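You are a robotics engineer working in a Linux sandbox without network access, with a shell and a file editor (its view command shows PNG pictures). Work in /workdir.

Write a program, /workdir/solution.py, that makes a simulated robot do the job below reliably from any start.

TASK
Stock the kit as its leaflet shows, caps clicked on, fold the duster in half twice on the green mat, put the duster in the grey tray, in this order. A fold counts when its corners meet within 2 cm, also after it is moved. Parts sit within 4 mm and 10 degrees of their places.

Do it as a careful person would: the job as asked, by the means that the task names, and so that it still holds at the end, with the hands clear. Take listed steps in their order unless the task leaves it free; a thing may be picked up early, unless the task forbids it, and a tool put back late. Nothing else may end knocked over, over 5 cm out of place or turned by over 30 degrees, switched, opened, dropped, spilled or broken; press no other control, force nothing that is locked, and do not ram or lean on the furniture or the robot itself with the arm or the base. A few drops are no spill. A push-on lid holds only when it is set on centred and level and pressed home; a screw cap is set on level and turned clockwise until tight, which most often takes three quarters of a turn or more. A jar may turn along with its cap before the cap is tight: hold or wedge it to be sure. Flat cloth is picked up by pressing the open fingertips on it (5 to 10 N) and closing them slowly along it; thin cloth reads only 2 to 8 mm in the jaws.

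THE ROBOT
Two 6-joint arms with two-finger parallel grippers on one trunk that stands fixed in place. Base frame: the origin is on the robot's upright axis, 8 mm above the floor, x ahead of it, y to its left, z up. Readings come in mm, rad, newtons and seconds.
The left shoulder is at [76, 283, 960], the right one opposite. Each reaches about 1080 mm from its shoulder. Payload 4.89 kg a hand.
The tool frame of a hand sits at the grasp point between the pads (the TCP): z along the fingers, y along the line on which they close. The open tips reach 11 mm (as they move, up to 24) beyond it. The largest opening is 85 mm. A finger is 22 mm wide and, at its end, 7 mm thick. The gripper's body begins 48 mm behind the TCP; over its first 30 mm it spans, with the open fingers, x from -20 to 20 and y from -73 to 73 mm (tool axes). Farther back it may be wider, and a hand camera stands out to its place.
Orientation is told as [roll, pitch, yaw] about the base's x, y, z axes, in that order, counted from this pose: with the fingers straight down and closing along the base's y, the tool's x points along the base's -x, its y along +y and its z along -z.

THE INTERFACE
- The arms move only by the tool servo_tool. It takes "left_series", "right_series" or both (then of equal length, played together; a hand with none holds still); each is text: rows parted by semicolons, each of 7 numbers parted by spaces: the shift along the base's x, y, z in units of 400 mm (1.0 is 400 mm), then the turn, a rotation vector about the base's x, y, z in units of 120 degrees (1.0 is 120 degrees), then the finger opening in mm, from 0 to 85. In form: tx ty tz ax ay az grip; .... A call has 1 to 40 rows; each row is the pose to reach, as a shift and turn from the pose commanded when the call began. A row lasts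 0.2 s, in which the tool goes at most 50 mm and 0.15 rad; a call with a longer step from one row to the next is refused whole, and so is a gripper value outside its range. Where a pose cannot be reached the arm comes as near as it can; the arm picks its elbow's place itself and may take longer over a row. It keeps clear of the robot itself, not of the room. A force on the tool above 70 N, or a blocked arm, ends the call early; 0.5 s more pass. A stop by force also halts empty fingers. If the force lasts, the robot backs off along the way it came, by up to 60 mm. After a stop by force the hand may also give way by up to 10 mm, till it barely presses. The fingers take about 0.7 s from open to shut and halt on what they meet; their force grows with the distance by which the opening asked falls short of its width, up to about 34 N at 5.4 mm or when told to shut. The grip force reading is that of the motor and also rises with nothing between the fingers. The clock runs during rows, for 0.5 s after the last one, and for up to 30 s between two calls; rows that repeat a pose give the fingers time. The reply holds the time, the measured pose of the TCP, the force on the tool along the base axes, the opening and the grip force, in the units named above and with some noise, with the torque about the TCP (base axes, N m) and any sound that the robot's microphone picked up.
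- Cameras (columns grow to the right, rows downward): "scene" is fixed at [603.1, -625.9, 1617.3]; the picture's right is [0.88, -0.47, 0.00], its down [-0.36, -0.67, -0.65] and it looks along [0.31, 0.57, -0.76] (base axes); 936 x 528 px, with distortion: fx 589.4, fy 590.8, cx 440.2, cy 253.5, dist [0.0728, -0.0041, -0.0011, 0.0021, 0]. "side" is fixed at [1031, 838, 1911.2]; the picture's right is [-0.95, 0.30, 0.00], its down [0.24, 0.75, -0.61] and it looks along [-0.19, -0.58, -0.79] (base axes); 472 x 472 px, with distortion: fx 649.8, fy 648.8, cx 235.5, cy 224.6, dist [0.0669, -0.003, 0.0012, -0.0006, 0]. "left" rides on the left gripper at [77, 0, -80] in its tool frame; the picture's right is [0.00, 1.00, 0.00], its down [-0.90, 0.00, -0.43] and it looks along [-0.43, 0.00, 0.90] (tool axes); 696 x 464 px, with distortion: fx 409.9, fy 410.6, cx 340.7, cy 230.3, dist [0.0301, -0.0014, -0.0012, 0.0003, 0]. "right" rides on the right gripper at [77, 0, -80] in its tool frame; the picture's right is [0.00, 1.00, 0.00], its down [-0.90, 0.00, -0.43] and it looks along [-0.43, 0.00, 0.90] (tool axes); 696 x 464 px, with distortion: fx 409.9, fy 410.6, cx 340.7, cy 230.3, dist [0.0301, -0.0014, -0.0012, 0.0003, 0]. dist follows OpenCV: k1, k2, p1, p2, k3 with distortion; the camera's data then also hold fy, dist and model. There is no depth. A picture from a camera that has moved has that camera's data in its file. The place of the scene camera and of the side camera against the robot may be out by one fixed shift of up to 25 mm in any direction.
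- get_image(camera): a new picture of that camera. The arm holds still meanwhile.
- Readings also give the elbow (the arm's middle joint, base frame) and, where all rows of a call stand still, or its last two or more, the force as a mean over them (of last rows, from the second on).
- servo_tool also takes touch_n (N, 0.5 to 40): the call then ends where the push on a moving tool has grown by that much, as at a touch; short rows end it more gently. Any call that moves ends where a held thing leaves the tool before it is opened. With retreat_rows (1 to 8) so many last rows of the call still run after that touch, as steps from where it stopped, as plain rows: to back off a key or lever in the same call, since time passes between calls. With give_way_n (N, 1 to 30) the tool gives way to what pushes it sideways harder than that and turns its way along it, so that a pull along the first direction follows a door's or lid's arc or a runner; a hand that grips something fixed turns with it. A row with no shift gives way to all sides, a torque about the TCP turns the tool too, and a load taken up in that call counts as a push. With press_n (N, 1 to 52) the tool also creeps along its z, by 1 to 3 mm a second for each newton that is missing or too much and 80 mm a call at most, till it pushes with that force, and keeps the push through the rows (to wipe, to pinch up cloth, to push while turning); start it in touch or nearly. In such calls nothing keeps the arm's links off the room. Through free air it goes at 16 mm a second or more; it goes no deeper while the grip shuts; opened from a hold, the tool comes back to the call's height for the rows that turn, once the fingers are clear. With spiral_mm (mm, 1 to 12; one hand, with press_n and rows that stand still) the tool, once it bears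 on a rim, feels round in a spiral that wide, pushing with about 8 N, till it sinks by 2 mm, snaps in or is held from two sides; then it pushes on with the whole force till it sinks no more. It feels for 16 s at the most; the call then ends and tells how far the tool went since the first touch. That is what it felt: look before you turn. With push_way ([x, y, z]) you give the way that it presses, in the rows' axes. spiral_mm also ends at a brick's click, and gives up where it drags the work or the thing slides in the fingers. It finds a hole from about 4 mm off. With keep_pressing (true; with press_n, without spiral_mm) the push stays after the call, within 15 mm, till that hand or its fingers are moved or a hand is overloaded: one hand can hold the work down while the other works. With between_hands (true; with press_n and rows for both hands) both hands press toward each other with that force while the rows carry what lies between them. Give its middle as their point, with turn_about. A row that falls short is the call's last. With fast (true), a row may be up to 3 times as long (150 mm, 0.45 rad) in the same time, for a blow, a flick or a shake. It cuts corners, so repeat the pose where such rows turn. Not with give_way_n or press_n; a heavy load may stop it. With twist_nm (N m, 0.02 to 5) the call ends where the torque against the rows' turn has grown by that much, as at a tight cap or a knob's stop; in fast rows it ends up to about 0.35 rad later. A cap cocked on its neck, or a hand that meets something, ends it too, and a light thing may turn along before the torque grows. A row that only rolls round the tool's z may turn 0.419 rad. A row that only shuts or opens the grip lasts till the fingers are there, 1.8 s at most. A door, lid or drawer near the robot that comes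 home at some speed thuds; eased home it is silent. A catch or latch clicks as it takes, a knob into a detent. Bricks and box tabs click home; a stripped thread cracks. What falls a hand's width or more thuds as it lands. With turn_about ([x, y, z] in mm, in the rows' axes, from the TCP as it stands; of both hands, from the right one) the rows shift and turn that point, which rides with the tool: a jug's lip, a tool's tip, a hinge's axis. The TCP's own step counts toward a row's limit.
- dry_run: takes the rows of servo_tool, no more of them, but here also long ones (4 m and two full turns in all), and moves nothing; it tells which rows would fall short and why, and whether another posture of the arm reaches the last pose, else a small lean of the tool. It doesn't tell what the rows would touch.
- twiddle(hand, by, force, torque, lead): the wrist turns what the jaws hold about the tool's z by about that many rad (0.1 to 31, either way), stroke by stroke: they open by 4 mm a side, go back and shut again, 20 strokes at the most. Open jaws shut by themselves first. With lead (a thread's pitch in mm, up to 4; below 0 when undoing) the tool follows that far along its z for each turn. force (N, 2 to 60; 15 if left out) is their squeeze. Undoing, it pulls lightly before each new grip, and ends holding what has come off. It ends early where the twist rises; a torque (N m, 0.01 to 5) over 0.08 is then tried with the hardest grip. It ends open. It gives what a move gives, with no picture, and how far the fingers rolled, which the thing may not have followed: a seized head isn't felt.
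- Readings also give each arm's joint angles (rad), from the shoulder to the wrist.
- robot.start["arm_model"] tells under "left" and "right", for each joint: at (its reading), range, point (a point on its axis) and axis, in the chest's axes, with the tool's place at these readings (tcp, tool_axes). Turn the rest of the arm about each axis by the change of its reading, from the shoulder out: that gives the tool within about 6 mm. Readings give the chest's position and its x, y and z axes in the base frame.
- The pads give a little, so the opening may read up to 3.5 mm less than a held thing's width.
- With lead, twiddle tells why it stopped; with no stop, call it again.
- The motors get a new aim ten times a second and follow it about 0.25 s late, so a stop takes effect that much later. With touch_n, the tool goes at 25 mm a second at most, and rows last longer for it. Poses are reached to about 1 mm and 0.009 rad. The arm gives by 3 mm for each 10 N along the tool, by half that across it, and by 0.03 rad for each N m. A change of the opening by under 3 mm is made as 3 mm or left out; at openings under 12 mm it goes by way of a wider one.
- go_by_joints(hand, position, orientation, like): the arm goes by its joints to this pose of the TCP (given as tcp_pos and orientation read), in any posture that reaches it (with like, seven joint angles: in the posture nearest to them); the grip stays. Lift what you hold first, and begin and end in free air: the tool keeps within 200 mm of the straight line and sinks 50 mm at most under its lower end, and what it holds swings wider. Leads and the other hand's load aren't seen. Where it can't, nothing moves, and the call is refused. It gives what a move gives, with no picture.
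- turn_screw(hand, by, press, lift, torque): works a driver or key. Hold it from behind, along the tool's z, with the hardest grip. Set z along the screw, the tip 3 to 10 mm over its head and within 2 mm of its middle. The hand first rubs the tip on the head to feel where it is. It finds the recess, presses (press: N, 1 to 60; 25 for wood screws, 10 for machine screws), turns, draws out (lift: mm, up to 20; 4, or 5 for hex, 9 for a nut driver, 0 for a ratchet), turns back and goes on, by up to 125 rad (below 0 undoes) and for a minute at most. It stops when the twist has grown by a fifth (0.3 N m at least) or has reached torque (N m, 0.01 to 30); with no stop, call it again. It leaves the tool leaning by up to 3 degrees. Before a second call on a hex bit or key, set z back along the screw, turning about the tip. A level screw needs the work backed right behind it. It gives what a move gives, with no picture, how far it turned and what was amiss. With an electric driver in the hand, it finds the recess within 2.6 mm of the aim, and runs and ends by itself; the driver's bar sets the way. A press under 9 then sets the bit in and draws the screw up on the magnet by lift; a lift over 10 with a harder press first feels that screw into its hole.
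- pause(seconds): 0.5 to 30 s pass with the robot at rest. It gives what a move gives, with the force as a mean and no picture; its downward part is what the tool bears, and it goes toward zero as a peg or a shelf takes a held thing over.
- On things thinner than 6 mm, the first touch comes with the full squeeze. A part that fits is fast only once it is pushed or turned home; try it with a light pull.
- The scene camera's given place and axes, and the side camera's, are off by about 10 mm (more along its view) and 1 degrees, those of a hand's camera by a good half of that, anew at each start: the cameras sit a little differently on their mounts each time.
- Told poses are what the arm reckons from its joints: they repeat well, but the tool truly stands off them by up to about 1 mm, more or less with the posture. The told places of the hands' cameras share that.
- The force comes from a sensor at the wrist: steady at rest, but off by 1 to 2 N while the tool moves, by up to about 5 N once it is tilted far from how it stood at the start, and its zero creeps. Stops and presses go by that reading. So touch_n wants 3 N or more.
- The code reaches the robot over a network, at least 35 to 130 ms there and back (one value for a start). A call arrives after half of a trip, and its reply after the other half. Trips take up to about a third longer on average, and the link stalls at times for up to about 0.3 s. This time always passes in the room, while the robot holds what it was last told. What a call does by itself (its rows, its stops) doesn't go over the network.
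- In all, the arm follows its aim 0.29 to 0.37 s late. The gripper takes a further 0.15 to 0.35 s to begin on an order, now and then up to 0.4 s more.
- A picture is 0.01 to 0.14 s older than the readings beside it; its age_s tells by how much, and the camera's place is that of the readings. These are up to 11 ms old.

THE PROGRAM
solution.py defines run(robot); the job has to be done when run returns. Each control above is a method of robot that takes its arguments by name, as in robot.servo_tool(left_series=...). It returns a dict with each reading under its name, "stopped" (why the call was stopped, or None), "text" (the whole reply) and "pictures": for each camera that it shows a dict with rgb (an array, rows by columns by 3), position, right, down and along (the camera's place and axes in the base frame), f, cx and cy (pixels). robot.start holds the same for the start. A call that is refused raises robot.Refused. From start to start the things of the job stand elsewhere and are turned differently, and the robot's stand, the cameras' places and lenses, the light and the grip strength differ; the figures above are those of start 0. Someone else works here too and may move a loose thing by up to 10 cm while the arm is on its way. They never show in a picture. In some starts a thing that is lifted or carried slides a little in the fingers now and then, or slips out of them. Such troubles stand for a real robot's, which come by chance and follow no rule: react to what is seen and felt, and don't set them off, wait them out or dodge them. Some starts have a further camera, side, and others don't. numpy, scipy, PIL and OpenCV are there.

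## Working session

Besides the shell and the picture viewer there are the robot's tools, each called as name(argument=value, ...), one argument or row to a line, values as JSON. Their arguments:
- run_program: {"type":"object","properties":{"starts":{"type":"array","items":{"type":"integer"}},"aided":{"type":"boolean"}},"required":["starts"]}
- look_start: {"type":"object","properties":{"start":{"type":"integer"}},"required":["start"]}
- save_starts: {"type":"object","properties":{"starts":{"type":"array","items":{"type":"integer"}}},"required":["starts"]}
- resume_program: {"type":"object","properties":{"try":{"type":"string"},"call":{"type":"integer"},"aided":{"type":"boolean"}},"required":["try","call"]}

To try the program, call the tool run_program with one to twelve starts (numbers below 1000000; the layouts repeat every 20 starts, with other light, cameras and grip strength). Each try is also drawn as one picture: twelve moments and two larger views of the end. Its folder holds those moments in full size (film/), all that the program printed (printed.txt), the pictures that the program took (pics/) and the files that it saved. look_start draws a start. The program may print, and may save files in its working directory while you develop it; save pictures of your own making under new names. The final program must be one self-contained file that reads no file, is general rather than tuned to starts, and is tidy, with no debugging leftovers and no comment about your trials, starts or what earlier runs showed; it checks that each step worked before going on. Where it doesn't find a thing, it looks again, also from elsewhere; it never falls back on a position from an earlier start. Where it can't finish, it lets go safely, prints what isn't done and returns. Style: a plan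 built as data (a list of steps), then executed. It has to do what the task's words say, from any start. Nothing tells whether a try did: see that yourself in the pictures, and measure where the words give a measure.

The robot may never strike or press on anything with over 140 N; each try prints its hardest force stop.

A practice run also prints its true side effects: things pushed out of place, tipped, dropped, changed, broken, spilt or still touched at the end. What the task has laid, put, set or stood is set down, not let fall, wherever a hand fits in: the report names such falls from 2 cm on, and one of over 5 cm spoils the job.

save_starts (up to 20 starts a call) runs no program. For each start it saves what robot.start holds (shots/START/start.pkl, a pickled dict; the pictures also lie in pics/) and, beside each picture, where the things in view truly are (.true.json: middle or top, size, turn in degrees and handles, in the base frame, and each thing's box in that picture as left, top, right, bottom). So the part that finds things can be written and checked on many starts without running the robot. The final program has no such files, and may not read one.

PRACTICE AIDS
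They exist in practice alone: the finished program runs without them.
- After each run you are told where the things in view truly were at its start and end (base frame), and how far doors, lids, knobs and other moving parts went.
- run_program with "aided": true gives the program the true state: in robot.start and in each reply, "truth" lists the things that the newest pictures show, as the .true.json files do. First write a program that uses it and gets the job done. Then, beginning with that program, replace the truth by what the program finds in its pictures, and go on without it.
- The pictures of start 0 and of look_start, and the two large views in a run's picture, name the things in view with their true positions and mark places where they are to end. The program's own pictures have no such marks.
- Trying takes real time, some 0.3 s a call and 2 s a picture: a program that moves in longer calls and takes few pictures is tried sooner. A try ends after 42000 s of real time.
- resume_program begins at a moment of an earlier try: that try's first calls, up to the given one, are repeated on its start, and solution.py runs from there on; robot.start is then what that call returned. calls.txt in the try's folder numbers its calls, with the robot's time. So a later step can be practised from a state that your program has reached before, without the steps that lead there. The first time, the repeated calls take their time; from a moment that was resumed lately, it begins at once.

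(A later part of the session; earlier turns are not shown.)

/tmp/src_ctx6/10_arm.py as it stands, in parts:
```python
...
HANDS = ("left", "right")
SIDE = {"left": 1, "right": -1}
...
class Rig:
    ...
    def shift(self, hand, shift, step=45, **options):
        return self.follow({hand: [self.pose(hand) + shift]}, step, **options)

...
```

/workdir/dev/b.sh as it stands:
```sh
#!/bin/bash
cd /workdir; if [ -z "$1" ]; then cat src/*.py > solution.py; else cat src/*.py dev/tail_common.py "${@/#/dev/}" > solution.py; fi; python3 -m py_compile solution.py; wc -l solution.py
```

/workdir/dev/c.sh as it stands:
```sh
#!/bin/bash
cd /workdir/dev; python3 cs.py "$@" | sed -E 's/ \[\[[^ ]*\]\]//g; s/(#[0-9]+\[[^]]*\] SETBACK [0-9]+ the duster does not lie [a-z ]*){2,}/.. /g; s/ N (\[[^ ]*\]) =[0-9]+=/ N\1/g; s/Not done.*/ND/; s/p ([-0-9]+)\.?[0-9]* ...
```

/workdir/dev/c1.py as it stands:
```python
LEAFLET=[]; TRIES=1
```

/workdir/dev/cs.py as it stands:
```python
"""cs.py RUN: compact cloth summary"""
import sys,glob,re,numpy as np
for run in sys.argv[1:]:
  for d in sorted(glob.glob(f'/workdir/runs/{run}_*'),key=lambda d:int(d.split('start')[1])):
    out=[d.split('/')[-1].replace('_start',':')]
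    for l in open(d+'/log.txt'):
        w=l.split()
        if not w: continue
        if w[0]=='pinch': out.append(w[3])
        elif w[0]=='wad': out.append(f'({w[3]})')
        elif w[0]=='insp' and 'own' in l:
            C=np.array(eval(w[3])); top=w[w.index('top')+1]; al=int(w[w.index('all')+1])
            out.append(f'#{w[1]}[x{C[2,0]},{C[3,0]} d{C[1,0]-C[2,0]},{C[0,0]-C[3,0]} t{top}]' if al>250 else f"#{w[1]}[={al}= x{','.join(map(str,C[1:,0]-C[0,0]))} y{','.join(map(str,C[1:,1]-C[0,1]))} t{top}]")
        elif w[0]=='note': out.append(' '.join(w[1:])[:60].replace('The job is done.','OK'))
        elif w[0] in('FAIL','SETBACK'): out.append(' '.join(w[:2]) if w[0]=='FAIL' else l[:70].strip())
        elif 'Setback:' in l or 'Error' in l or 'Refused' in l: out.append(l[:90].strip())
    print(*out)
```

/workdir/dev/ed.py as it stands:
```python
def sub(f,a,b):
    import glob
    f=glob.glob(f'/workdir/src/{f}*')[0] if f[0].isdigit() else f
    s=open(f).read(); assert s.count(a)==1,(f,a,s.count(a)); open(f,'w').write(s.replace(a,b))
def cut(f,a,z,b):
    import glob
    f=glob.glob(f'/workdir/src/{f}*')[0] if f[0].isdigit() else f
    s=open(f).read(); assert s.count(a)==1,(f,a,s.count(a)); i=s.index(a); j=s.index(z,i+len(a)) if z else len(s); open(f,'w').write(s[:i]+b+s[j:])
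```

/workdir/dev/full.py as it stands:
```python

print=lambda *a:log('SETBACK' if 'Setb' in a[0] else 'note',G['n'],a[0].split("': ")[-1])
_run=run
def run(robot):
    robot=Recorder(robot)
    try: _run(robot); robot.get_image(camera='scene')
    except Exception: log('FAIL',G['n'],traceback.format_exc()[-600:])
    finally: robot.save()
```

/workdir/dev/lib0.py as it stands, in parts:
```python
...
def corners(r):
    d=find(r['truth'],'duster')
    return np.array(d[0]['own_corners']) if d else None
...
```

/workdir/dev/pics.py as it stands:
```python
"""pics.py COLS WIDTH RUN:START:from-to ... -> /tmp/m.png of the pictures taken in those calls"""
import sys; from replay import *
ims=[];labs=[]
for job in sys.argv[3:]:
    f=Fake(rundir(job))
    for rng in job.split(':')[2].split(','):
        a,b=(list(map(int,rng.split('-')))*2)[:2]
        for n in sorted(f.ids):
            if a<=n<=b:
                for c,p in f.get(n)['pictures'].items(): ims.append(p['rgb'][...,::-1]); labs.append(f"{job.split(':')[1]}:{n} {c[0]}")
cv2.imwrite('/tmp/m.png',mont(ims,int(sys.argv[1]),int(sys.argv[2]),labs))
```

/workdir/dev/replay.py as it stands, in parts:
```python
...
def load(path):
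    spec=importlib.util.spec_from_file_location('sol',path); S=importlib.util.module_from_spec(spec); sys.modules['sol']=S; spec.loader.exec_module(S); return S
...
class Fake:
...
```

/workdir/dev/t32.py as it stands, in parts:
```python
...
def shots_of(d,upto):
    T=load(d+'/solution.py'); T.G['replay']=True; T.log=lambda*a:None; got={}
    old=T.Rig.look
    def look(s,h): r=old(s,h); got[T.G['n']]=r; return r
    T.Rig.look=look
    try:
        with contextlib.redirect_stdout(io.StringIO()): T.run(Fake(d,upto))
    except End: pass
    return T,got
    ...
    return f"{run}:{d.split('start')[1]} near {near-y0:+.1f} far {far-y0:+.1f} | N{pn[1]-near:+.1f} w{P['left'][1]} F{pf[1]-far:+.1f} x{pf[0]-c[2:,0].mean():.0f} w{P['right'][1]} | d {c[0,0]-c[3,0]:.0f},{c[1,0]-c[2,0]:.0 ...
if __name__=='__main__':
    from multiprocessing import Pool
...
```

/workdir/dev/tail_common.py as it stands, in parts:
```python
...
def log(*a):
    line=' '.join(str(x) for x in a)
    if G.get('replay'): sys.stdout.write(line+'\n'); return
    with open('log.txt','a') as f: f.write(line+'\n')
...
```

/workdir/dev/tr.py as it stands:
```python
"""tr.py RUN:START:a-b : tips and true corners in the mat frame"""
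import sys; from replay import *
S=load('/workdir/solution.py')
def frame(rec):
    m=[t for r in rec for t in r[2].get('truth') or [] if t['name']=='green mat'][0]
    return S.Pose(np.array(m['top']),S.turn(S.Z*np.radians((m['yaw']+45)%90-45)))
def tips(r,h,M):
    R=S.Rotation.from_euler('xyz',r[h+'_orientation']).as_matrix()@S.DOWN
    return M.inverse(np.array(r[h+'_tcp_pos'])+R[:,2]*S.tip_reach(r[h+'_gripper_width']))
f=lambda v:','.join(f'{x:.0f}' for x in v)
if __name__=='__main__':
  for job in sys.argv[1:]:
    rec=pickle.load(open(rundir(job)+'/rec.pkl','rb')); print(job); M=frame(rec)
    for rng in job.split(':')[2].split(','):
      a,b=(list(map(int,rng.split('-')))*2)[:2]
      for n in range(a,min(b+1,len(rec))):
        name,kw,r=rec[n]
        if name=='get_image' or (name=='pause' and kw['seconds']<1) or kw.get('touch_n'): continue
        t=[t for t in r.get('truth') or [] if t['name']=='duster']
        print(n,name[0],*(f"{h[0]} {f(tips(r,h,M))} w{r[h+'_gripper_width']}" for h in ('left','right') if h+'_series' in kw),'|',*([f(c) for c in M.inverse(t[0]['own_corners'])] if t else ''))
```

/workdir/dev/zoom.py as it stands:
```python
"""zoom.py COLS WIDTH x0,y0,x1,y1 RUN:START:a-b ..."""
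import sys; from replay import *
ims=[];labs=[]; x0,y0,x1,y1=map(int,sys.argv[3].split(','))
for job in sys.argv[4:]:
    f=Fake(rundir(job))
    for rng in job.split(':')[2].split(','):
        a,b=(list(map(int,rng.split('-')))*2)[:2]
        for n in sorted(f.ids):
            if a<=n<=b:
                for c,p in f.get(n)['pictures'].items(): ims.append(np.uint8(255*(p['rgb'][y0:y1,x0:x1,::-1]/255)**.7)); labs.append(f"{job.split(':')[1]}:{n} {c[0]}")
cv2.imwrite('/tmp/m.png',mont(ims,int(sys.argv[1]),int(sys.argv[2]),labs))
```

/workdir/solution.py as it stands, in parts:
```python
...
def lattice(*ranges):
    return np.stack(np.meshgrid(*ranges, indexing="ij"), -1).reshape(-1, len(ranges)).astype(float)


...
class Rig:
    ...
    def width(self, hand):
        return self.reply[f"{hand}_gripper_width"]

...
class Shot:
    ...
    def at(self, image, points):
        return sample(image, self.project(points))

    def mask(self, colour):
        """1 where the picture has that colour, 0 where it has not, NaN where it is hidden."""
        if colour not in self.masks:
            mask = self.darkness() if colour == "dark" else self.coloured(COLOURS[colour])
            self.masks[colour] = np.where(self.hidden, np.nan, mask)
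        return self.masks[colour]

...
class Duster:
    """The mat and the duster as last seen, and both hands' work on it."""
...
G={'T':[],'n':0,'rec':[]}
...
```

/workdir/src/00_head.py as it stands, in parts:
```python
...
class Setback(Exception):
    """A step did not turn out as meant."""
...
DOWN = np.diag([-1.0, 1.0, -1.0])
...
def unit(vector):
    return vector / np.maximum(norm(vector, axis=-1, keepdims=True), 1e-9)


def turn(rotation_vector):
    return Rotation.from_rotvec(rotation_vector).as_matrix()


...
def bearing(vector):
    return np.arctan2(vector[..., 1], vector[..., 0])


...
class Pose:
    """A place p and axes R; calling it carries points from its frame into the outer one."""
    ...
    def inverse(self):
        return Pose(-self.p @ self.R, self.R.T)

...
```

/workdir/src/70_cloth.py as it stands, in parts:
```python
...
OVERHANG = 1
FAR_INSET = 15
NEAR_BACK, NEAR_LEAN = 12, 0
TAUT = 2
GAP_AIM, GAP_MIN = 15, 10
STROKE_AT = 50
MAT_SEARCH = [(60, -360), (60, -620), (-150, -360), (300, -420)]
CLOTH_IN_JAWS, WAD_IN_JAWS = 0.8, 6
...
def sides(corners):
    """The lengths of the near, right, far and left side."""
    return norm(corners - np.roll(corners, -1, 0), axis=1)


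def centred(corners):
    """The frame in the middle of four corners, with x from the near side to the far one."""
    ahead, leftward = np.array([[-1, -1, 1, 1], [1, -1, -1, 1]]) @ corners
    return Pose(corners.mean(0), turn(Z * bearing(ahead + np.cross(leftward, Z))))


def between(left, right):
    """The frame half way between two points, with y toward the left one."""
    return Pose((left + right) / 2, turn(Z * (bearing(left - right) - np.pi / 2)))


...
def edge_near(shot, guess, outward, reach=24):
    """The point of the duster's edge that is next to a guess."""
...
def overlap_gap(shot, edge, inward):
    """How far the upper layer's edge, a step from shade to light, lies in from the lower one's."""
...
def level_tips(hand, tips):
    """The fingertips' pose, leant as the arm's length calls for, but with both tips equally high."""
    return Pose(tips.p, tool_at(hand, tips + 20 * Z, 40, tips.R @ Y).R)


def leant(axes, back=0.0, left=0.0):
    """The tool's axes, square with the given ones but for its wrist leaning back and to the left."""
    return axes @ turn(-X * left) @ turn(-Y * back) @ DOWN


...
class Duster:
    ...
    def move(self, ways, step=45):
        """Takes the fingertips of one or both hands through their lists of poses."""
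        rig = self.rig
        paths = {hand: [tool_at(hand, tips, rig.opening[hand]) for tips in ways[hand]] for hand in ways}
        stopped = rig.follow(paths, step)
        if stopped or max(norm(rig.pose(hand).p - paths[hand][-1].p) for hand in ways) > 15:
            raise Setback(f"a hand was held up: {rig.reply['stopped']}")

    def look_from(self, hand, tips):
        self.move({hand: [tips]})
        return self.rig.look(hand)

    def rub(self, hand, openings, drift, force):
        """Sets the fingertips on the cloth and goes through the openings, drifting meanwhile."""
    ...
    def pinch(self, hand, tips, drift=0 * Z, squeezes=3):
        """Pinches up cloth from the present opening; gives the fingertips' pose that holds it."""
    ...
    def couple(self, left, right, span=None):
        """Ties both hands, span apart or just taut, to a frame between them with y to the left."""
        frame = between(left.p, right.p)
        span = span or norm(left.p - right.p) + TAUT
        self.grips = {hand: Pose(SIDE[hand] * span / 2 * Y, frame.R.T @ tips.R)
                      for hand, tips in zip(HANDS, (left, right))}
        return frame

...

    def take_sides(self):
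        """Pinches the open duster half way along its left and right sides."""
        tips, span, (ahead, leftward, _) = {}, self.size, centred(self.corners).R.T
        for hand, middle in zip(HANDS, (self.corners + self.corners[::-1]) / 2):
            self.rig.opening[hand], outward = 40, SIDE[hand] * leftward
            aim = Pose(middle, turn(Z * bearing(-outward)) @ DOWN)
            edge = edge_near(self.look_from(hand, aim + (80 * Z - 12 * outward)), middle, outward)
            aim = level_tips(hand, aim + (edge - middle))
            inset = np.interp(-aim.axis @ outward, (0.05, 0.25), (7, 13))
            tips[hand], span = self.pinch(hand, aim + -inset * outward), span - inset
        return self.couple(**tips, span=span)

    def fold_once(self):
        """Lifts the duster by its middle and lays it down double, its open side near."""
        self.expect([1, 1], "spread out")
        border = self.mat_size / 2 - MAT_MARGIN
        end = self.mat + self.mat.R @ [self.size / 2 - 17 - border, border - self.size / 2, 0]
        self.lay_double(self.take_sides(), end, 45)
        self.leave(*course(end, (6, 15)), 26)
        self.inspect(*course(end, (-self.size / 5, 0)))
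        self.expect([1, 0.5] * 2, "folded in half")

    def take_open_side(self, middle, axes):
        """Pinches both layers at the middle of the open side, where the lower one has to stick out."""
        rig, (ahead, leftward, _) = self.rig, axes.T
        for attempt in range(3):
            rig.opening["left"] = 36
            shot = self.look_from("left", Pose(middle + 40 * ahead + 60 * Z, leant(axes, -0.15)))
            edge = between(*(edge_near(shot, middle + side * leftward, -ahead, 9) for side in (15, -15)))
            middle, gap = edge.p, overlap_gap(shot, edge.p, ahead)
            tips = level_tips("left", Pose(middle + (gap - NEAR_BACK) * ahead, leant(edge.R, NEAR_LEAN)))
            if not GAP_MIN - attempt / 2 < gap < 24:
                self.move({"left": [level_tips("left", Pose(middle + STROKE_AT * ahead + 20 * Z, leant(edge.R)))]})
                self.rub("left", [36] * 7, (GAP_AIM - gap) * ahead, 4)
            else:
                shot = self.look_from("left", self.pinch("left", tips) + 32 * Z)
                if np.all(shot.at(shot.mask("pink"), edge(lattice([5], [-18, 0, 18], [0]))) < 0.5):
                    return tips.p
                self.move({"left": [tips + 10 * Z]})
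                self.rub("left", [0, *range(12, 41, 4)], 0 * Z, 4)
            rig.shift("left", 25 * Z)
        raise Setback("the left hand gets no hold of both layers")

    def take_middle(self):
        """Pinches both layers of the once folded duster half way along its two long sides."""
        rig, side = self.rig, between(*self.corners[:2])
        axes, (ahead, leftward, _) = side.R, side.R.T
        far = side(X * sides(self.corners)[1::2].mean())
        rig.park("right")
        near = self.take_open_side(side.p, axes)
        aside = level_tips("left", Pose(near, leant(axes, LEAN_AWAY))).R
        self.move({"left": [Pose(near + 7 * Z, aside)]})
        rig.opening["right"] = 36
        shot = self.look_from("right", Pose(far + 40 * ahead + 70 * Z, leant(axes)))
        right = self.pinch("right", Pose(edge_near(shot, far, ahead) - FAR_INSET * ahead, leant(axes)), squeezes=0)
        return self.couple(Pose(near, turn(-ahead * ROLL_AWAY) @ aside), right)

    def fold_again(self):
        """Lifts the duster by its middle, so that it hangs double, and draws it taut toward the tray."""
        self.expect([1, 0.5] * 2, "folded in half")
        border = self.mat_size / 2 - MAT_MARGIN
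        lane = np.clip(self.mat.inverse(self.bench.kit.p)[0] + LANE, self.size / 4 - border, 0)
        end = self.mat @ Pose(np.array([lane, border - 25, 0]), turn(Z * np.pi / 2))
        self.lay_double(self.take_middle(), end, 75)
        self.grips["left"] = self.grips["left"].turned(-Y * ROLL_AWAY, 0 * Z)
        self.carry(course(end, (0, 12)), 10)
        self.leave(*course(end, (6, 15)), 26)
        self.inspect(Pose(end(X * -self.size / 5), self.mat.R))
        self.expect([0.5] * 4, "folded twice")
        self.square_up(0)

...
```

run_program(
  starts=[40,41,52,43,46,58],
  aided=true,
)

```text
start 40: the program ran to its end; ended at 166 s after 87 calls; force stops 0; side effects: none; picture: runs/055_start40/film.png
truly, at the start (base frame, mm): contact cleaner bottle middle [766.0, 436.0, 775.0], turned -110.0 degrees; screen cleaner bottle middle [599.0, 446.0, 775.0], turned 166.0 degrees; swab tube middle [533.0, 359.0, 775.0], turned -170.0 degrees; soft brush middle [786.0, 356.0, 793.0], turned -92.0 degrees; brass brush middle [846.0, 354.0, 793.0], turned -92.0 degrees; contact pen middle [906.0, 352.0, 790.0], turned -92.0 degrees; bottle cap middle [528.0, 241.0, 744.0], turned 13.0 degrees; bottle cap middle [571.0, 516.0, 744.0], turned 161.0 degrees; bottle cap middle [637.0, 372.0, 744.0], turned 155.0 degrees; pen cap middle [583.0, 360.0, 744.0], turned -120.0 degrees; duster middle [753.0, -199.0, 737.0], its own corners [[556.0, -75.0, 737.0], [620.0, -396.0, 736.0], [946.0, -318.0, 736.0], [885.0, -23.0, 736.0]], 97% lying open; green mat top [753.0, -199.0, 735.0], turned -89.0 degrees; grey tray top [680.0, 159.0, 739.0], turned -89.0 degrees; small microphone middle [582.0, 572.0, 750.0], turned -92.0 degrees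; small microphone middle [693.0, 575.0, 750.0], turned -87.0 degrees; spare battery pack middle [564.0, 692.0, 778.0], turned -89.0 degrees
truly, at the end (base frame, mm): contact cleaner bottle middle [766.0, 436.0, 775.0], turned -110.0 degrees; screen cleaner bottle middle [599.0, 446.0, 775.0], turned 166.0 degrees; swab tube middle [533.0, 359.0, 775.0], turned -170.0 degrees; soft brush middle [786.0, 356.0, 793.0], turned -92.0 degrees; brass brush middle [846.0, 354.0, 793.0], turned -92.0 degrees; contact pen middle [906.0, 352.0, 790.0], turned -92.0 degrees; bottle cap middle [528.0, 241.0, 744.0], turned 13.0 degrees; bottle cap middle [571.0, 516.0, 744.0], turned 161.0 degrees; bottle cap middle [637.0, 372.0, 744.0], turned 155.0 degrees; pen cap middle [583.0, 360.0, 744.0], turned -120.0 degrees; duster middle [626.0, -167.0, 738.0], its own corners [[539.0, -18.0, 739.0], [540.0, -316.0, 737.0], [547.0, -319.0, 736.0], [547.0, -18.0, 736.0]], 48% lying open; green mat top [753.0, -199.0, 735.0], turned -89.0 degrees; grey tray top [680.0, 159.0, 739.0], turned -89.0 degrees; spare battery pack middle [564.0, 692.0, 778.0], turned -89.0 degrees; small microphone middle [582.0, 572.0, 750.0], turned -92.0 degrees; spare battery pack middle [616.0, 693.0, 778.0], turned -89.0 degrees

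start 41: the program ran to its end; ended at 187 s after 93 calls; force stops 0; side effects: none; picture: runs/055_start41/film.png
truly, at the start (base frame, mm): contact cleaner bottle middle [485.0, 470.0, 776.0], turned 19.0 degrees; screen cleaner bottle middle [426.0, 365.0, 776.0], turned 105.0 degrees; swab tube middle [719.0, 436.0, 776.0], turned 166.0 degrees; soft brush middle [657.0, 338.0, 794.0], turned -74.0 degrees; brass brush middle [715.0, 355.0, 794.0], turned -74.0 degrees; contact pen middle [773.0, 372.0, 791.0], turned -74.0 degrees; bottle cap middle [758.0, 480.0, 745.0], turned -77.0 degrees; bottle cap middle [663.0, 447.0, 745.0], turned 92.0 degrees; bottle cap middle [477.0, 319.0, 745.0], turned 87.0 degrees; pen cap middle [581.0, 407.0, 745.0], turned 158.0 degrees; duster middle [745.0, -162.0, 738.0], its own corners [[536.0, -59.0, 738.0], [633.0, -371.0, 737.0], [950.0, -260.0, 737.0], [858.0, 28.0, 737.0]], 96% lying open; green mat top [731.0, -179.0, 736.0], turned -83.0 degrees; grey tray top [621.0, 170.0, 740.0], turned -83.0 degrees; small microphone middle [590.0, 585.0, 751.0], turned -81.0 degrees; small microphone middle [479.0, 570.0, 751.0], turned -86.0 degrees; small microphone middle [701.0, 599.0, 751.0], turned -79.0 degrees
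truly, at the end (base frame, mm): contact cleaner bottle middle [485.0, 470.0, 776.0], turned 19.0 degrees; screen cleaner bottle middle [426.0, 365.0, 776.0], turned 105.0 degrees; swab tube middle [719.0, 436.0, 776.0], turned 166.0 degrees; soft brush middle [657.0, 338.0, 794.0], turned -74.0 degrees; brass brush middle [715.0, 355.0, 794.0], turned -74.0 degrees; contact pen middle [773.0, 372.0, 791.0], turned -74.0 degrees; bottle cap middle [758.0, 480.0, 745.0], turned -77.0 degrees; bottle cap middle [663.0, 447.0, 745.0], turned 92.0 degrees; bottle cap middle [477.0, 319.0, 745.0], turned 87.0 degrees; pen cap middle [581.0, 407.0, 745.0], turned 158.0 degrees; duster middle [601.0, -165.0, 740.0], its own corners [[498.0, -26.0, 740.0], [537.0, -325.0, 739.0], [544.0, -325.0, 737.0], [505.0, -27.0, 737.0]], 47% lying open; green mat top [731.0, -179.0, 736.0], turned -83.0 degrees; grey tray top [621.0, 170.0, 740.0], turned -83.0 degrees; small microphone middle [479.0, 570.0, 751.0], turned -86.0 degrees; spare battery pack middle [448.0, 687.0, 779.0], turned -83.0 degrees; spare battery pack middle [500.0, 694.0, 779.0], turned -83.0 degrees

start 52: the program ran to its end; ended at 192 s after 93 calls; force stops 0; side effects: none; picture: runs/055_start52/film.png
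truly, at the start (base frame, mm): contact cleaner bottle middle [540.0, 505.0, 774.0], turned -143.0 degrees; screen cleaner bottle middle [668.0, 554.0, 774.0], turned 175.0 degrees; swab tube middle [608.0, 555.0, 774.0], turned 59.0 degrees; soft brush middle [689.0, 410.0, 792.0], turned -78.0 degrees; brass brush middle [748.0, 422.0, 792.0], turned -78.0 degrees; contact pen middle [806.0, 434.0, 789.0], turned -78.0 degrees; bottle cap middle [484.0, 244.0, 743.0], turned -153.0 degrees; bottle cap middle [577.0, 452.0, 743.0], turned 100.0 degrees; bottle cap middle [524.0, 413.0, 743.0], turned 31.0 degrees; pen cap middle [629.0, 452.0, 743.0], turned -89.0 degrees; duster middle [776.0, -107.0, 737.0], its own corners [[565.0, -7.0, 736.0], [668.0, -318.0, 736.0], [982.0, -201.0, 736.0], [886.0, 85.0, 736.0]], 97% lying open; green mat top [779.0, -134.0, 735.0], turned -80.0 degrees; grey tray top [652.0, 209.0, 738.0], turned -80.0 degrees; small microphone middle [491.0, 602.0, 749.0], turned -83.0 degrees; small microphone middle [601.0, 622.0, 749.0], turned -78.0 degrees; brush holder middle [748.0, 422.0, 748.0], turned -78.0 degrees
truly, at the end (base frame, mm): contact cleaner bottle middle [540.0, 505.0, 774.0], turned -143.0 degrees; screen cleaner bottle middle [668.0, 554.0, 774.0], turned 175.0 degrees; swab tube middle [608.0, 555.0, 774.0], turned 59.0 degrees; soft brush middle [689.0, 410.0, 792.0], turned -78.0 degrees; brass brush middle [748.0, 422.0, 792.0], turned -78.0 degrees; contact pen middle [806.0, 434.0, 789.0], turned -78.0 degrees; bottle cap middle [484.0, 244.0, 743.0], turned -153.0 degrees; bottle cap middle [577.0, 452.0, 743.0], turned 100.0 degrees; bottle cap middle [524.0, 413.0, 743.0], turned 31.0 degrees;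 pen cap middle [629.0, 452.0, 743.0], turned -89.0 degrees; duster middle [647.0, -125.0, 738.0], its own corners [[538.0, 8.0, 739.0], [590.0, -288.0, 737.0], [596.0, -287.0, 736.0], [545.0, 10.0, 736.0]], 46% lying open; green mat top [779.0, -134.0, 735.0], turned -80.0 degrees; grey tray top [652.0, 209.0, 738.0], turned -80.0 degrees; small microphone middle [491.0, 602.0, 749.0], turned -83.0 degrees; spare battery pack middle [455.0, 718.0, 777.0], turned -80.0 degrees; spare battery pack middle [506.0, 727.0, 777.0], turned -80.0 degrees

start 43: the program ran to its end; ended at 196 s after 93 calls; force stops 0; side effects: none; picture: runs/055_start43/film.png
truly, at the start (base frame, mm): contact cleaner bottle middle [672.0, 282.0, 769.0], turned -55.0 degrees; screen cleaner bottle middle [850.0, 323.0, 769.0], turned 22.0 degrees; swab tube middle [835.0, 204.0, 769.0], turned -166.0 degrees; soft brush middle [767.0, 159.0, 787.0], turned -101.0 degrees; brass brush middle [826.0, 148.0, 787.0], turned -101.0 degrees; contact pen middle [885.0, 136.0, 784.0], turned -101.0 degrees; bottle cap middle [530.0, 245.0, 738.0], turned -75.0 degrees; bottle cap middle [705.0, 203.0, 738.0], turned -37.0 degrees; bottle cap middle [719.0, 327.0, 738.0], turned 9.0 degrees; pen cap middle [578.0, 196.0, 738.0], turned 5.0 degrees; duster middle [636.0, -323.0, 731.0], its own corners [[477.0, -153.0, 731.0], [457.0, -480.0, 730.0], [793.0, -487.0, 730.0], [808.0, -186.0, 730.0]], 96% lying open; green mat top [628.0, -344.0, 729.0], turned -102.0 degrees; grey tray top [636.0, 22.0, 733.0], turned -102.0 degrees; small microphone middle [632.0, 447.0, 744.0], turned -105.0 degrees; small microphone middle [741.0, 424.0, 744.0], turned -100.0 degrees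; tall battery pack middle [793.0, 536.0, 791.0], turned -102.0 degrees
truly, at the end (base frame, mm): contact cleaner bottle middle [672.0, 282.0, 769.0], turned -55.0 degrees; screen cleaner bottle middle [850.0, 323.0, 769.0], turned 22.0 degrees; swab tube middle [835.0, 204.0, 769.0], turned -166.0 degrees; soft brush middle [767.0, 159.0, 787.0], turned -101.0 degrees; brass brush middle [826.0, 148.0, 787.0], turned -101.0 degrees; contact pen middle [885.0, 136.0, 784.0], turned -101.0 degrees; bottle cap middle [530.0, 245.0, 738.0], turned -75.0 degrees; bottle cap middle [705.0, 203.0, 738.0], turned -37.0 degrees; bottle cap middle [719.0, 327.0, 738.0], turned 9.0 degrees; pen cap middle [578.0, 196.0, 738.0], turned 5.0 degrees; duster middle [503.0, -287.0, 733.0], its own corners [[467.0, -117.0, 732.0], [390.0, -413.0, 732.0], [396.0, -425.0, 730.0], [441.0, -130.0, 730.0]], 49% lying open; green mat top [628.0, -344.0, 729.0], turned -102.0 degrees; grey tray top [636.0, 22.0, 733.0], turned -102.0 degrees; spare battery pack middle [641.0, 567.0, 772.0], turned -102.0 degrees; spare battery pack middle [692.0, 557.0, 772.0], turned -102.0 degrees; small microphone middle [632.0, 447.0, 744.0], turned -105.0 degrees

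start 46: the program ran to its end; ended at 281 s after 140 calls; force stops 0; side effects: none; picture: runs/055_start46/film.png
truly, at the start (base frame, mm): contact cleaner bottle middle [641.0, 326.0, 766.0], turned -43.0 degrees; screen cleaner bottle middle [755.0, 289.0, 766.0], turned -76.0 degrees; swab tube middle [749.0, 376.0, 766.0], turned -179.0 degrees; soft brush middle [843.0, 299.0, 784.0], turned -73.0 degrees; brass brush middle [901.0, 317.0, 784.0], turned -73.0 degrees; contact pen middle [958.0, 334.0, 781.0], turned -73.0 degrees; bottle cap middle [829.0, 400.0, 735.0], turned 137.0 degrees; bottle cap middle [662.0, 379.0, 735.0], turned -166.0 degrees; bottle cap middle [656.0, 260.0, 735.0], turned -113.0 degrees; pen cap middle [926.0, 440.0, 735.0], turned -152.0 degrees; duster middle [834.0, -237.0, 728.0], its own corners [[635.0, -114.0, 728.0], [703.0, -435.0, 727.0], [1028.0, -353.0, 727.0], [964.0, -59.0, 727.0]], 96% lying open; green mat top [831.0, -250.0, 726.0], turned -87.0 degrees; grey tray top [747.0, 106.0, 730.0], turned -87.0 degrees; small microphone middle [636.0, 516.0, 740.0], turned -90.0 degrees; spare battery pack middle [614.0, 635.0, 769.0], turned -87.0 degrees; spare battery pack middle [666.0, 638.0, 769.0], turned -87.0 degrees
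truly, at the end (base frame, mm): contact cleaner bottle middle [641.0, 326.0, 766.0], turned -43.0 degrees; screen cleaner bottle middle [755.0, 289.0, 766.0], turned -76.0 degrees; swab tube middle [749.0, 376.0, 766.0], turned -179.0 degrees; soft brush middle [843.0, 299.0, 784.0], turned -73.0 degrees; brass brush middle [901.0, 317.0, 784.0], turned -73.0 degrees; contact pen middle [958.0, 334.0, 781.0], turned -73.0 degrees; bottle cap middle [829.0, 400.0, 735.0], turned 137.0 degrees; bottle cap middle [662.0, 379.0, 735.0], turned -166.0 degrees; bottle cap middle [656.0, 260.0, 735.0], turned -113.0 degrees; pen cap middle [926.0, 440.0, 735.0], turned -152.0 degrees; duster middle [741.0, 96.0, 733.0], its own corners [[675.0, 5.0, 730.0], [676.0, 1.0, 735.0], [682.0, 3.0, 734.0], [682.0, 4.0, 732.0]], 26% lying open; green mat top [831.0, -250.0, 726.0], turned -87.0 degrees; grey tray top [747.0, 106.0, 730.0], turned -87.0 degrees; spare battery pack middle [614.0, 635.0, 769.0], turned -87.0 degrees; small microphone middle [636.0, 516.0, 740.0], turned -90.0 degrees; spare battery pack middle [666.0, 638.0, 769.0], turned -87.0 degrees

start 58: the program ran to its end; ended at 253 s after 127 calls; force stops 0; side effects: none; picture: runs/055_start58/film.png
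truly, at the start (base frame, mm): contact cleaner bottle middle [480.0, 579.0, 784.0], turned 156.0 degrees; screen cleaner bottle middle [450.0, 515.0, 784.0], turned 2.0 degrees; swab tube middle [609.0, 620.0, 784.0], turned -115.0 degrees; soft brush middle [535.0, 520.0, 802.0], turned -93.0 degrees; brass brush middle [595.0, 517.0, 802.0], turned -93.0 degrees; contact pen middle [655.0, 514.0, 799.0], turned -93.0 degrees; bottle cap middle [356.0, 443.0, 753.0], turned 29.0 degrees; bottle cap middle [484.0, 642.0, 753.0], turned -59.0 degrees; bottle cap middle [719.0, 585.0, 753.0], turned 129.0 degrees; pen cap middle [746.0, 482.0, 753.0], turned 56.0 degrees; duster middle [649.0, -12.0, 746.0], its own corners [[436.0, 83.0, 746.0], [546.0, -226.0, 745.0], [858.0, -101.0, 745.0], [755.0, 182.0, 745.0]], 96% lying open; green mat top [645.0, -25.0, 744.0], turned -81.0 degrees; grey tray top [522.0, 319.0, 748.0], turned -81.0 degrees; brush holder middle [595.0, 517.0, 758.0], turned -93.0 degrees; small microphone middle [365.0, 714.0, 759.0], turned -84.0 degrees; small microphone middle [476.0, 732.0, 759.0], turned -79.0 degrees
truly, at the end (base frame, mm): contact cleaner bottle middle [480.0, 579.0, 784.0], turned 156.0 degrees; screen cleaner bottle middle [450.0, 515.0, 784.0], turned 2.0 degrees; swab tube middle [609.0, 620.0, 784.0], turned -115.0 degrees; soft brush middle [535.0, 520.0, 802.0], turned -93.0 degrees; brass brush middle [595.0, 517.0, 802.0], turned -93.0 degrees; contact pen middle [655.0, 514.0, 799.0], turned -93.0 degrees; bottle cap middle [356.0, 443.0, 753.0], turned 29.0 degrees; bottle cap middle [484.0, 642.0, 753.0], turned -59.0 degrees; bottle cap middle [719.0, 585.0, 753.0], turned 129.0 degrees; pen cap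 middle [746.0, 482.0, 753.0], turned 56.0 degrees; duster middle [516.0, 309.0, 751.0], its own corners [[465.0, 211.0, 749.0], [462.0, 207.0, 754.0], [467.0, 209.0, 752.0], [470.0, 211.0, 750.0]], 26% lying open; green mat top [645.0, -25.0, 744.0], turned -81.0 degrees; grey tray top [522.0, 319.0, 748.0], turned -81.0 degrees; brush holder middle [595.0, 517.0, 758.0], turned -93.0 degrees; small microphone middle [476.0, 732.0, 759.0], turned -79.0 degrees; small microphone middle [365.0, 714.0, 759.0], turned -84.0 degrees
```

```bash
cd /workdir/dev && ./c.sh 055; rm -f /tmp/m.png; python3 zoom.py 6 280 180,200,520,464 055:40:68-78 055:41:68-78 055:52:68-78 055:43:68-78 055:46:68-78 055:58:68-78
```

```text
055:40 NEAR_BACK=17 2.3 2.0 #54[x-194,-193 d-9,-9 t13] p-1 p12 2.0 p9 SETBACK 82 the left hand gets no hold of both layers 86 ND
055:41 NEAR_BACK=17 3.2 2.9 #54[x-190,-192 d-6,-8 t10] p-1 p12 2.2 p9 3.2 SETBACK 88 the left hand gets no hold of both layers 92 ND
055:43 NEAR_BACK=18;GAP_AIM=20;GAP_MIN=14 2.1 2.9 #54[x-195,-209 d-9,24 t15] p10 p18 2.9 p16 2.3 SETBACK 88 the left hand gets no hold of both layers 92 ND
055:46 NEAR_BACK=18;GAP_AIM=20;GAP_MIN=14 2.9 1.9 #54[x-192,-194 d-11,-7 t15] p-1 p18 1.9 p16 2.9 (6.8) 6.8 #103[=13= x-1,5,6 y-13,-11,-8 t19] N[0,0] 5.2 5.2 #134[=8= x1,7,7 y-4,-3,-2 t17] N[0,0] 139 OK
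055:52 NEAR_BACK=17 2.7 2.7 #54[x-194,-194 d-6,-8 t12] p-1 p14 3.2 p10 2.7 SETBACK 88 the left hand gets no hold of both layers 92 ND
055:58 NEAR_BACK=18;GAP_AIM=20;GAP_MIN=14 3.2 2.4 #54[x-189,-192 d-8,-9 t12] p-1 p17 2.0 3.6 #90[=12= x-6,1,6 y-10,-8,-7 t18] N[0,0] 4.0 4.4 #121[=10= x-3,2,5 y-3,-2,-1 t18] N[0,0] 126 OK
```

View /tmp/m.png

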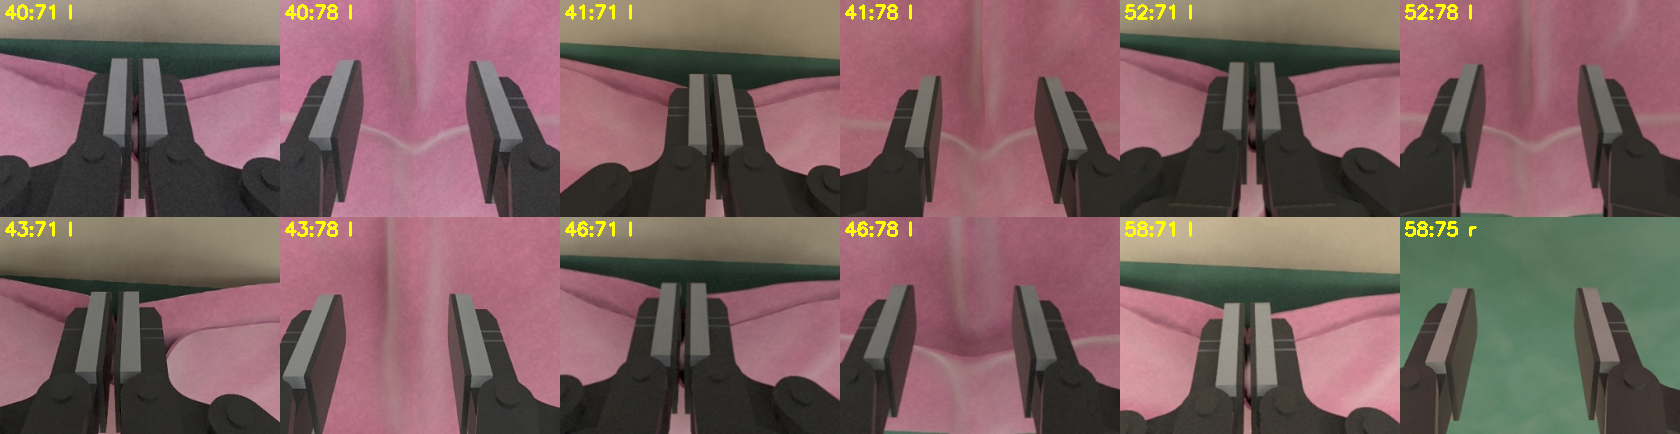

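```bash
cd /workdir/dev && cat > t34.py <<'E'
"""fold-1 pinches: offset, inset, tilt, lean, take-up"""
from tr import *
rows=[]
for run in sys.argv[1:]:
  for d in sorted(glob.glob(f'/workdir/runs/{run}_*'),key=lambda d:int(d.split('start')[1])):
    if not os.path.exists(d+'/rec.pkl'): continue
    rec=pickle.load(open(d+'/rec.pkl','rb')); M=frame(rec)
    def C(n):
        for k in range(n,0,-1):
            t=[t for t in rec[k][2].get('truth') or [] if t['name']=='duster']
            if t: return M.inverse(t[0]['own_corners'])
    L=[l.split() for l in open(d+'/log.txt')]; f0=[int(w[1]) for w in L if w[0]=='find'][0]; ins=[int(w[1]) for w in L if w[0]=='insp' and 'own' in w and int(w[1])>f0+14]
    if 'SIDE_OPEN=30' in L[0][1] or not ins: continue
    for w in L:
        if w[0]!='pinch' or int(w[1])>ins[0]: continue
        n,h=int(w[1]),w[2]; p0,p=tips(rec[n-1][2],h,M),tips(rec[n][2],h,M); c0,c1,c=C(n-2),C(n),C(ins[0])
        i,j=(0,3) if h=='left' else (1,2); u=S.unit(c0[j]-c0[i]); v=np.cross(S.Z,u)*S.SIDE[h]; m=(c0[i]+c0[j])/2
        R=M.R.T@S.Rotation.from_euler('xyz',rec[n-1][2][h+'_orientation']).as_matrix()@S.DOWN; y=R[:,1]*np.sign(R[:,1]@u)
        rows.append((h[0],run+':'+d.split('start')[1],(p0-m)@u,(p-m)@u,-(p-m)@v,y[2]*45,R[:,2]@v,-((c1-c0)[[i,j]]@u).mean(),float(w[3]),c[i,0]-c[j,0]))
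for h in 'lr':
    R=[r for r in rows if r[0]==h]; A=np.array([r[2:] for r in R]); ok=np.abs(A[:,-1]+8)<6
    print(h,len(R),'touch,end,inset,dz,lean,e,w,d\n mean',A[ok].mean(0).round(2),'\n min',A[ok].min(0).round(2),'\n max',A[ok].max(0).round(2))
    for r,k in zip(R,ok):
        if not k: print('  ',r[1],np.round(r[2:],2))
E
python3 t34.py 050 051 052 054 055; rm -f /tmp/m.png; python3 pics.py 4 420 055:43:28-40 054:53:28-40
```

```text
l 44 touch,end,inset,dz,lean,e,w,d
 mean [-1.19 -0.52 -0.04 -0.03 -0.02  2.59  2.79 -7.83] 
 min [ -2.86  -2.19  -2.66  -0.31  -0.34   0.6    2.2  -10.14] 
 max [ 1.65  1.62  4.43  0.53  0.01  4.53  3.3  -6.14]
   050:41 [-2.04 -2.06  4.18  0.    0.   -2.8   2.5   4.32]
   050:46 [-0.08  0.93  4.05 -0.   -0.   -4.2   2.4   3.68]
   050:48 [-0.01 -0.2   4.14  0.09  0.   -4.4   3.2   7.19]
   052:10 [-5.19 -4.88  6.13  0.99 -0.3  -7.56  4.8  24.54]
   052:15 [-0.43  0.05  5.35  0.98 -0.31 -8.28  1.6   3.65]
   054:53 [-1.31 -2.02  4.13  0.79 -0.21 -8.92  2.4  27.29]
   055:43 [-3.42 -3.03 -0.7  -0.18  0.   -8.91  2.1  24.33]
r 44 touch,end,inset,dz,lean,e,w,d
 mean [ 1.07  1.54  1.96 -0.02  0.    0.47  2.66 -7.88] 
 min [ -0.88  -0.46  -1.79  -0.22  -0.01  -1.13   1.9  -12.69] 
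 max [ 2.64  2.93  6.69  0.18  0.01  2.56  3.2  -4.1 ]
```

View /tmp/m.png

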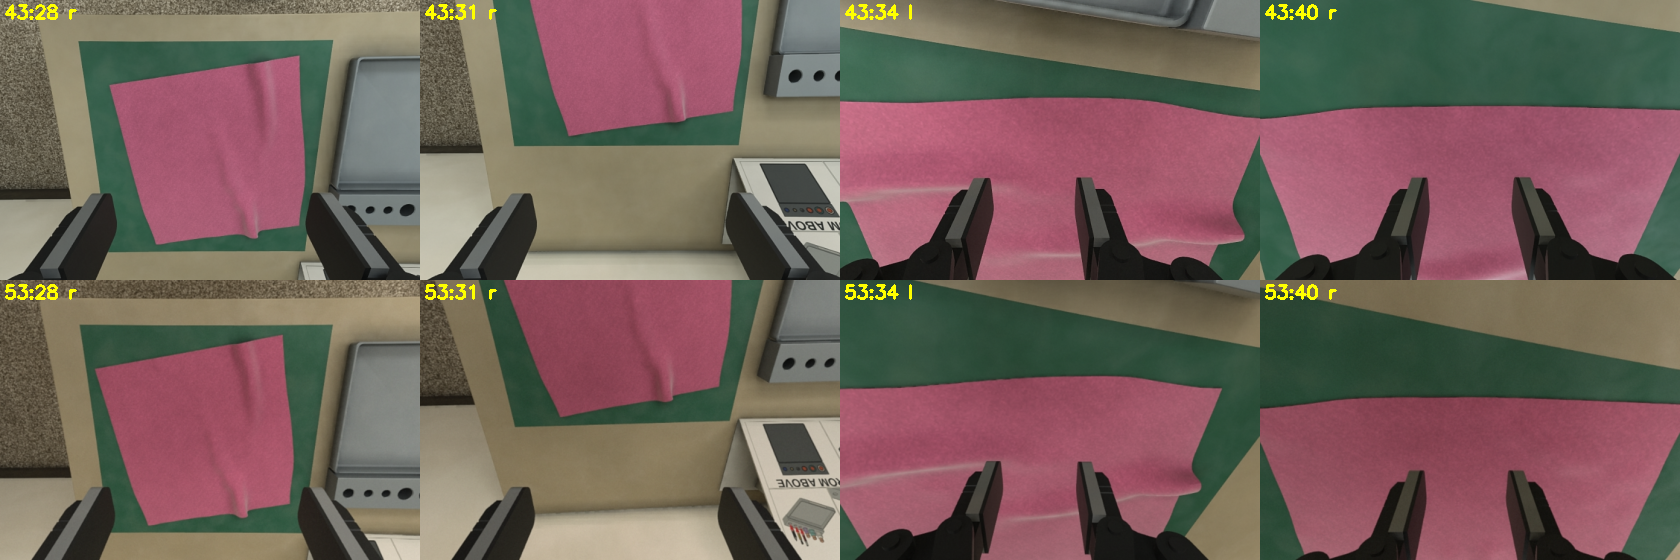

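```bash
cd /workdir/dev && cat > t35.py <<'E'
"""retreat of the lower edge after the near pinch"""
from t32 import *
def one(d):
    T=load(d+'/solution.py'); T.G['replay']=True; T.log=lambda*a:None; out=[]; st={}
    ob,ol,op=T.between,T.Duster.look_from,T.Duster.pinch
    def b(*a): st['edge']=ob(*a); return st['edge']
    def l(s,h,t):
        r=ol(s,h,t)
        if h=='left' and s.rig.opening[h]==0:
            xs=np.arange(-10,60.); o=[]
            for y in(-35,-25,25,35):
                m=r.at(r.mask('pink'),st['edge'](S.lattice(xs,[y],[0])))>.5; o.append(int(xs[m].min(initial=99)))
            out.append(f"w{s.rig.width(h)}{o}".replace(' ',''))
        return r
    T.between,T.Duster.look_from=b,l
    try:
        with contextlib.redirect_stdout(io.StringIO()): T.run(Fake(d,90))
    except End: pass
    return d.split('/')[-1]+' '+' '.join(out)
if __name__=='__main__':
    from multiprocessing import Pool
    D=[d for run in sys.argv[1:] for d in sorted(glob.glob(f'/workdir/runs/{run}_*'))]
    print('\n'.join(filter(None,Pool(2).map(one,D))))
E
python3 t35.py 054 055; python3 tr.py 055:58:78-83 055:46:91-96
```

```text
054_start112 w1.7[1,1,2,3]
054_start40 w1.2[1,1,2,3]
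054_start41 w1.4[2,1,2,3] w2.2[1,1,2,3]
054_start43 w2.3[2,1,2,3] w2.3[3,2,2,3]
054_start46 w1.6[1,1,2,3]
054_start52 w0.0[1,1,3,4] w2.4[2,2,2,2]
054_start53 w2.4[0,4,16,14]
054_start58 w1.6[0,1,3,4] w1.6[8,12,6,4]
055_start40 w2.0[5,8,14,12]
055_start41 w2.2[6,8,99,10] w2.2[5,8,99,10]
055_start43 w2.9[6,9,13,11] w2.3[7,10,11,8]
055_start46 w1.9[5,7,13,11] w2.9[8,11,13,10]
055_start52 w2.7[5,8,13,11] w2.7[4,9,14,11]
055_start58 w2.0[7,10,15,12]
055:58:78-83
78 s r -52,33,2 w3.6 | -208,178,4 -201,-119,3 -200,-121,1 -207,179,2
79 s l -151,-54,168 w2.0 r 1,-53,164 w3.2 | -157,-43,22 -161,-76,27 -158,-74,25 -153,-54,20
80 p | -157,-32,22 -161,-69,26 -158,-67,25 -153,-41,20
81 s l -154,170,12 w2.0 r -1,172,12 w3.2 | -151,31,1 -152,16,4 -151,23,4 -146,24,2
82 s l -154,171,12 w2.0 r -1,172,12 w3.2 | -151,31,1 -153,15,4 -151,23,4 -146,24,2
83 s l -205,176,164 w26.0 r 49,178,165 w26.4 | -156,46,1 -161,36,5 -155,38,4 -150,39,2
055:46:91-96
91 s r -59,30,3 w6.8 | -204,184,3 -210,-116,2 -208,-118,1 -204,183,1
92 s l -152,-53,168 w2.9 r -1,-52,165 w3.1 | -155,-37,23 -160,-65,23 -153,-62,19 -153,-38,20
93 p | -155,-40,23 -159,-71,24 -153,-69,19 -153,-42,21
94 s l -152,171,12 w2.9 r 1,170,12 w3.6 | -147,33,1 -145,15,4 -143,23,3 -142,25,2
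95 s l -151,171,11 w2.9 r 1,170,12 w3.6 | -147,33,1 -145,15,4 -143,23,3 -142,25,2
96 s l -202,177,164 w25.6 r 50,177,163 w26.4 | -153,45,1 -155,32,4 -148,34,3 -147,37,2
```

```bash
cd /workdir/dev && python3 - <<'E'
from ed import *
cut('70','    def take_sides(self):','    def fold_once(self):','''    def take_sides(self):
        """Pinches the open duster half way along its left and right sides."""
        tips, span, (ahead, leftward, _) = {}, self.size, centred(self.corners).R.T
        for hand, middle in zip(HANDS, (self.corners + self.corners[::-1]) / 2 + 2 * ahead):
            self.rig.opening[hand], outward = 40, SIDE[hand] * leftward
            aim = Pose(middle, turn(Z * bearing(-outward)) @ DOWN)
            shot = self.look_from(hand, aim + (80 * Z - 12 * outward))
            edge = edge_near(shot, middle, outward)
            aim = level_tips(hand, Pose(edge - 13 * outward, aim.R))
            inset = np.interp(-aim.axis @ outward, (0.05, 0.25), (7, 13))
            tips[hand], span = self.pinch(hand, Pose(edge - inset * outward, aim.R)), span - inset
        return self.couple(**tips, span=span)

''')
cut('70','    def take_open_side(self','    def take_middle(self):','''    def take_open_side(self, middle, axes):
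        """Strokes the upper layer back at the middle of the open side and pinches the lower one."""
        rig, (ahead, leftward, _) = self.rig, axes.T
        for attempt in range(6):
            rig.opening["left"] = 36
            shot = self.look_from("left", Pose(middle + 40 * ahead + 60 * Z, leant(axes, -0.15)))
            edge = between(*(edge_near(shot, middle + side * leftward, -ahead, 9) for side in (15, -15)))
            middle, gap = edge.p, overlap_gap(shot, edge.p, ahead)
            if not 14 - attempt < gap < 25:
                self.move({"left": [level_tips("left", Pose(edge([50, 0, 20]), leant(edge.R)))]})
                self.rub("left", [36] * 7, (20 - gap) * ahead, 4)
            else:
                tips = level_tips("left", Pose(middle + min(gap - 18, 2) * ahead, leant(edge.R)))
                shot = self.look_from("left", self.pinch("left", tips) + (40 * Z + 6 * ahead))
                if not np.any(shot.at(shot.mask("pink"), edge(lattice([7], [-25, 25], [0]))) > 0.5):
                    return tips.p
                self.move({"left": [tips + 10 * Z]})
                self.rub("left", [0, *range(12, 41, 4)], 0 * Z, 4)
            rig.shift("left", 25 * Z)
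        raise Setback("the left hand gets no hold of the lower layer")

''')
cut('70','FAR_INSET = 15\n','MAT_SEARCH','FAR_INSET = 15\nTAUT = 2\n')
sub('70','border - 25, 0]','border - 33, 0]')
E
./b.sh c_common.py full.py c1.py
```

```text
1687 solution.py
```

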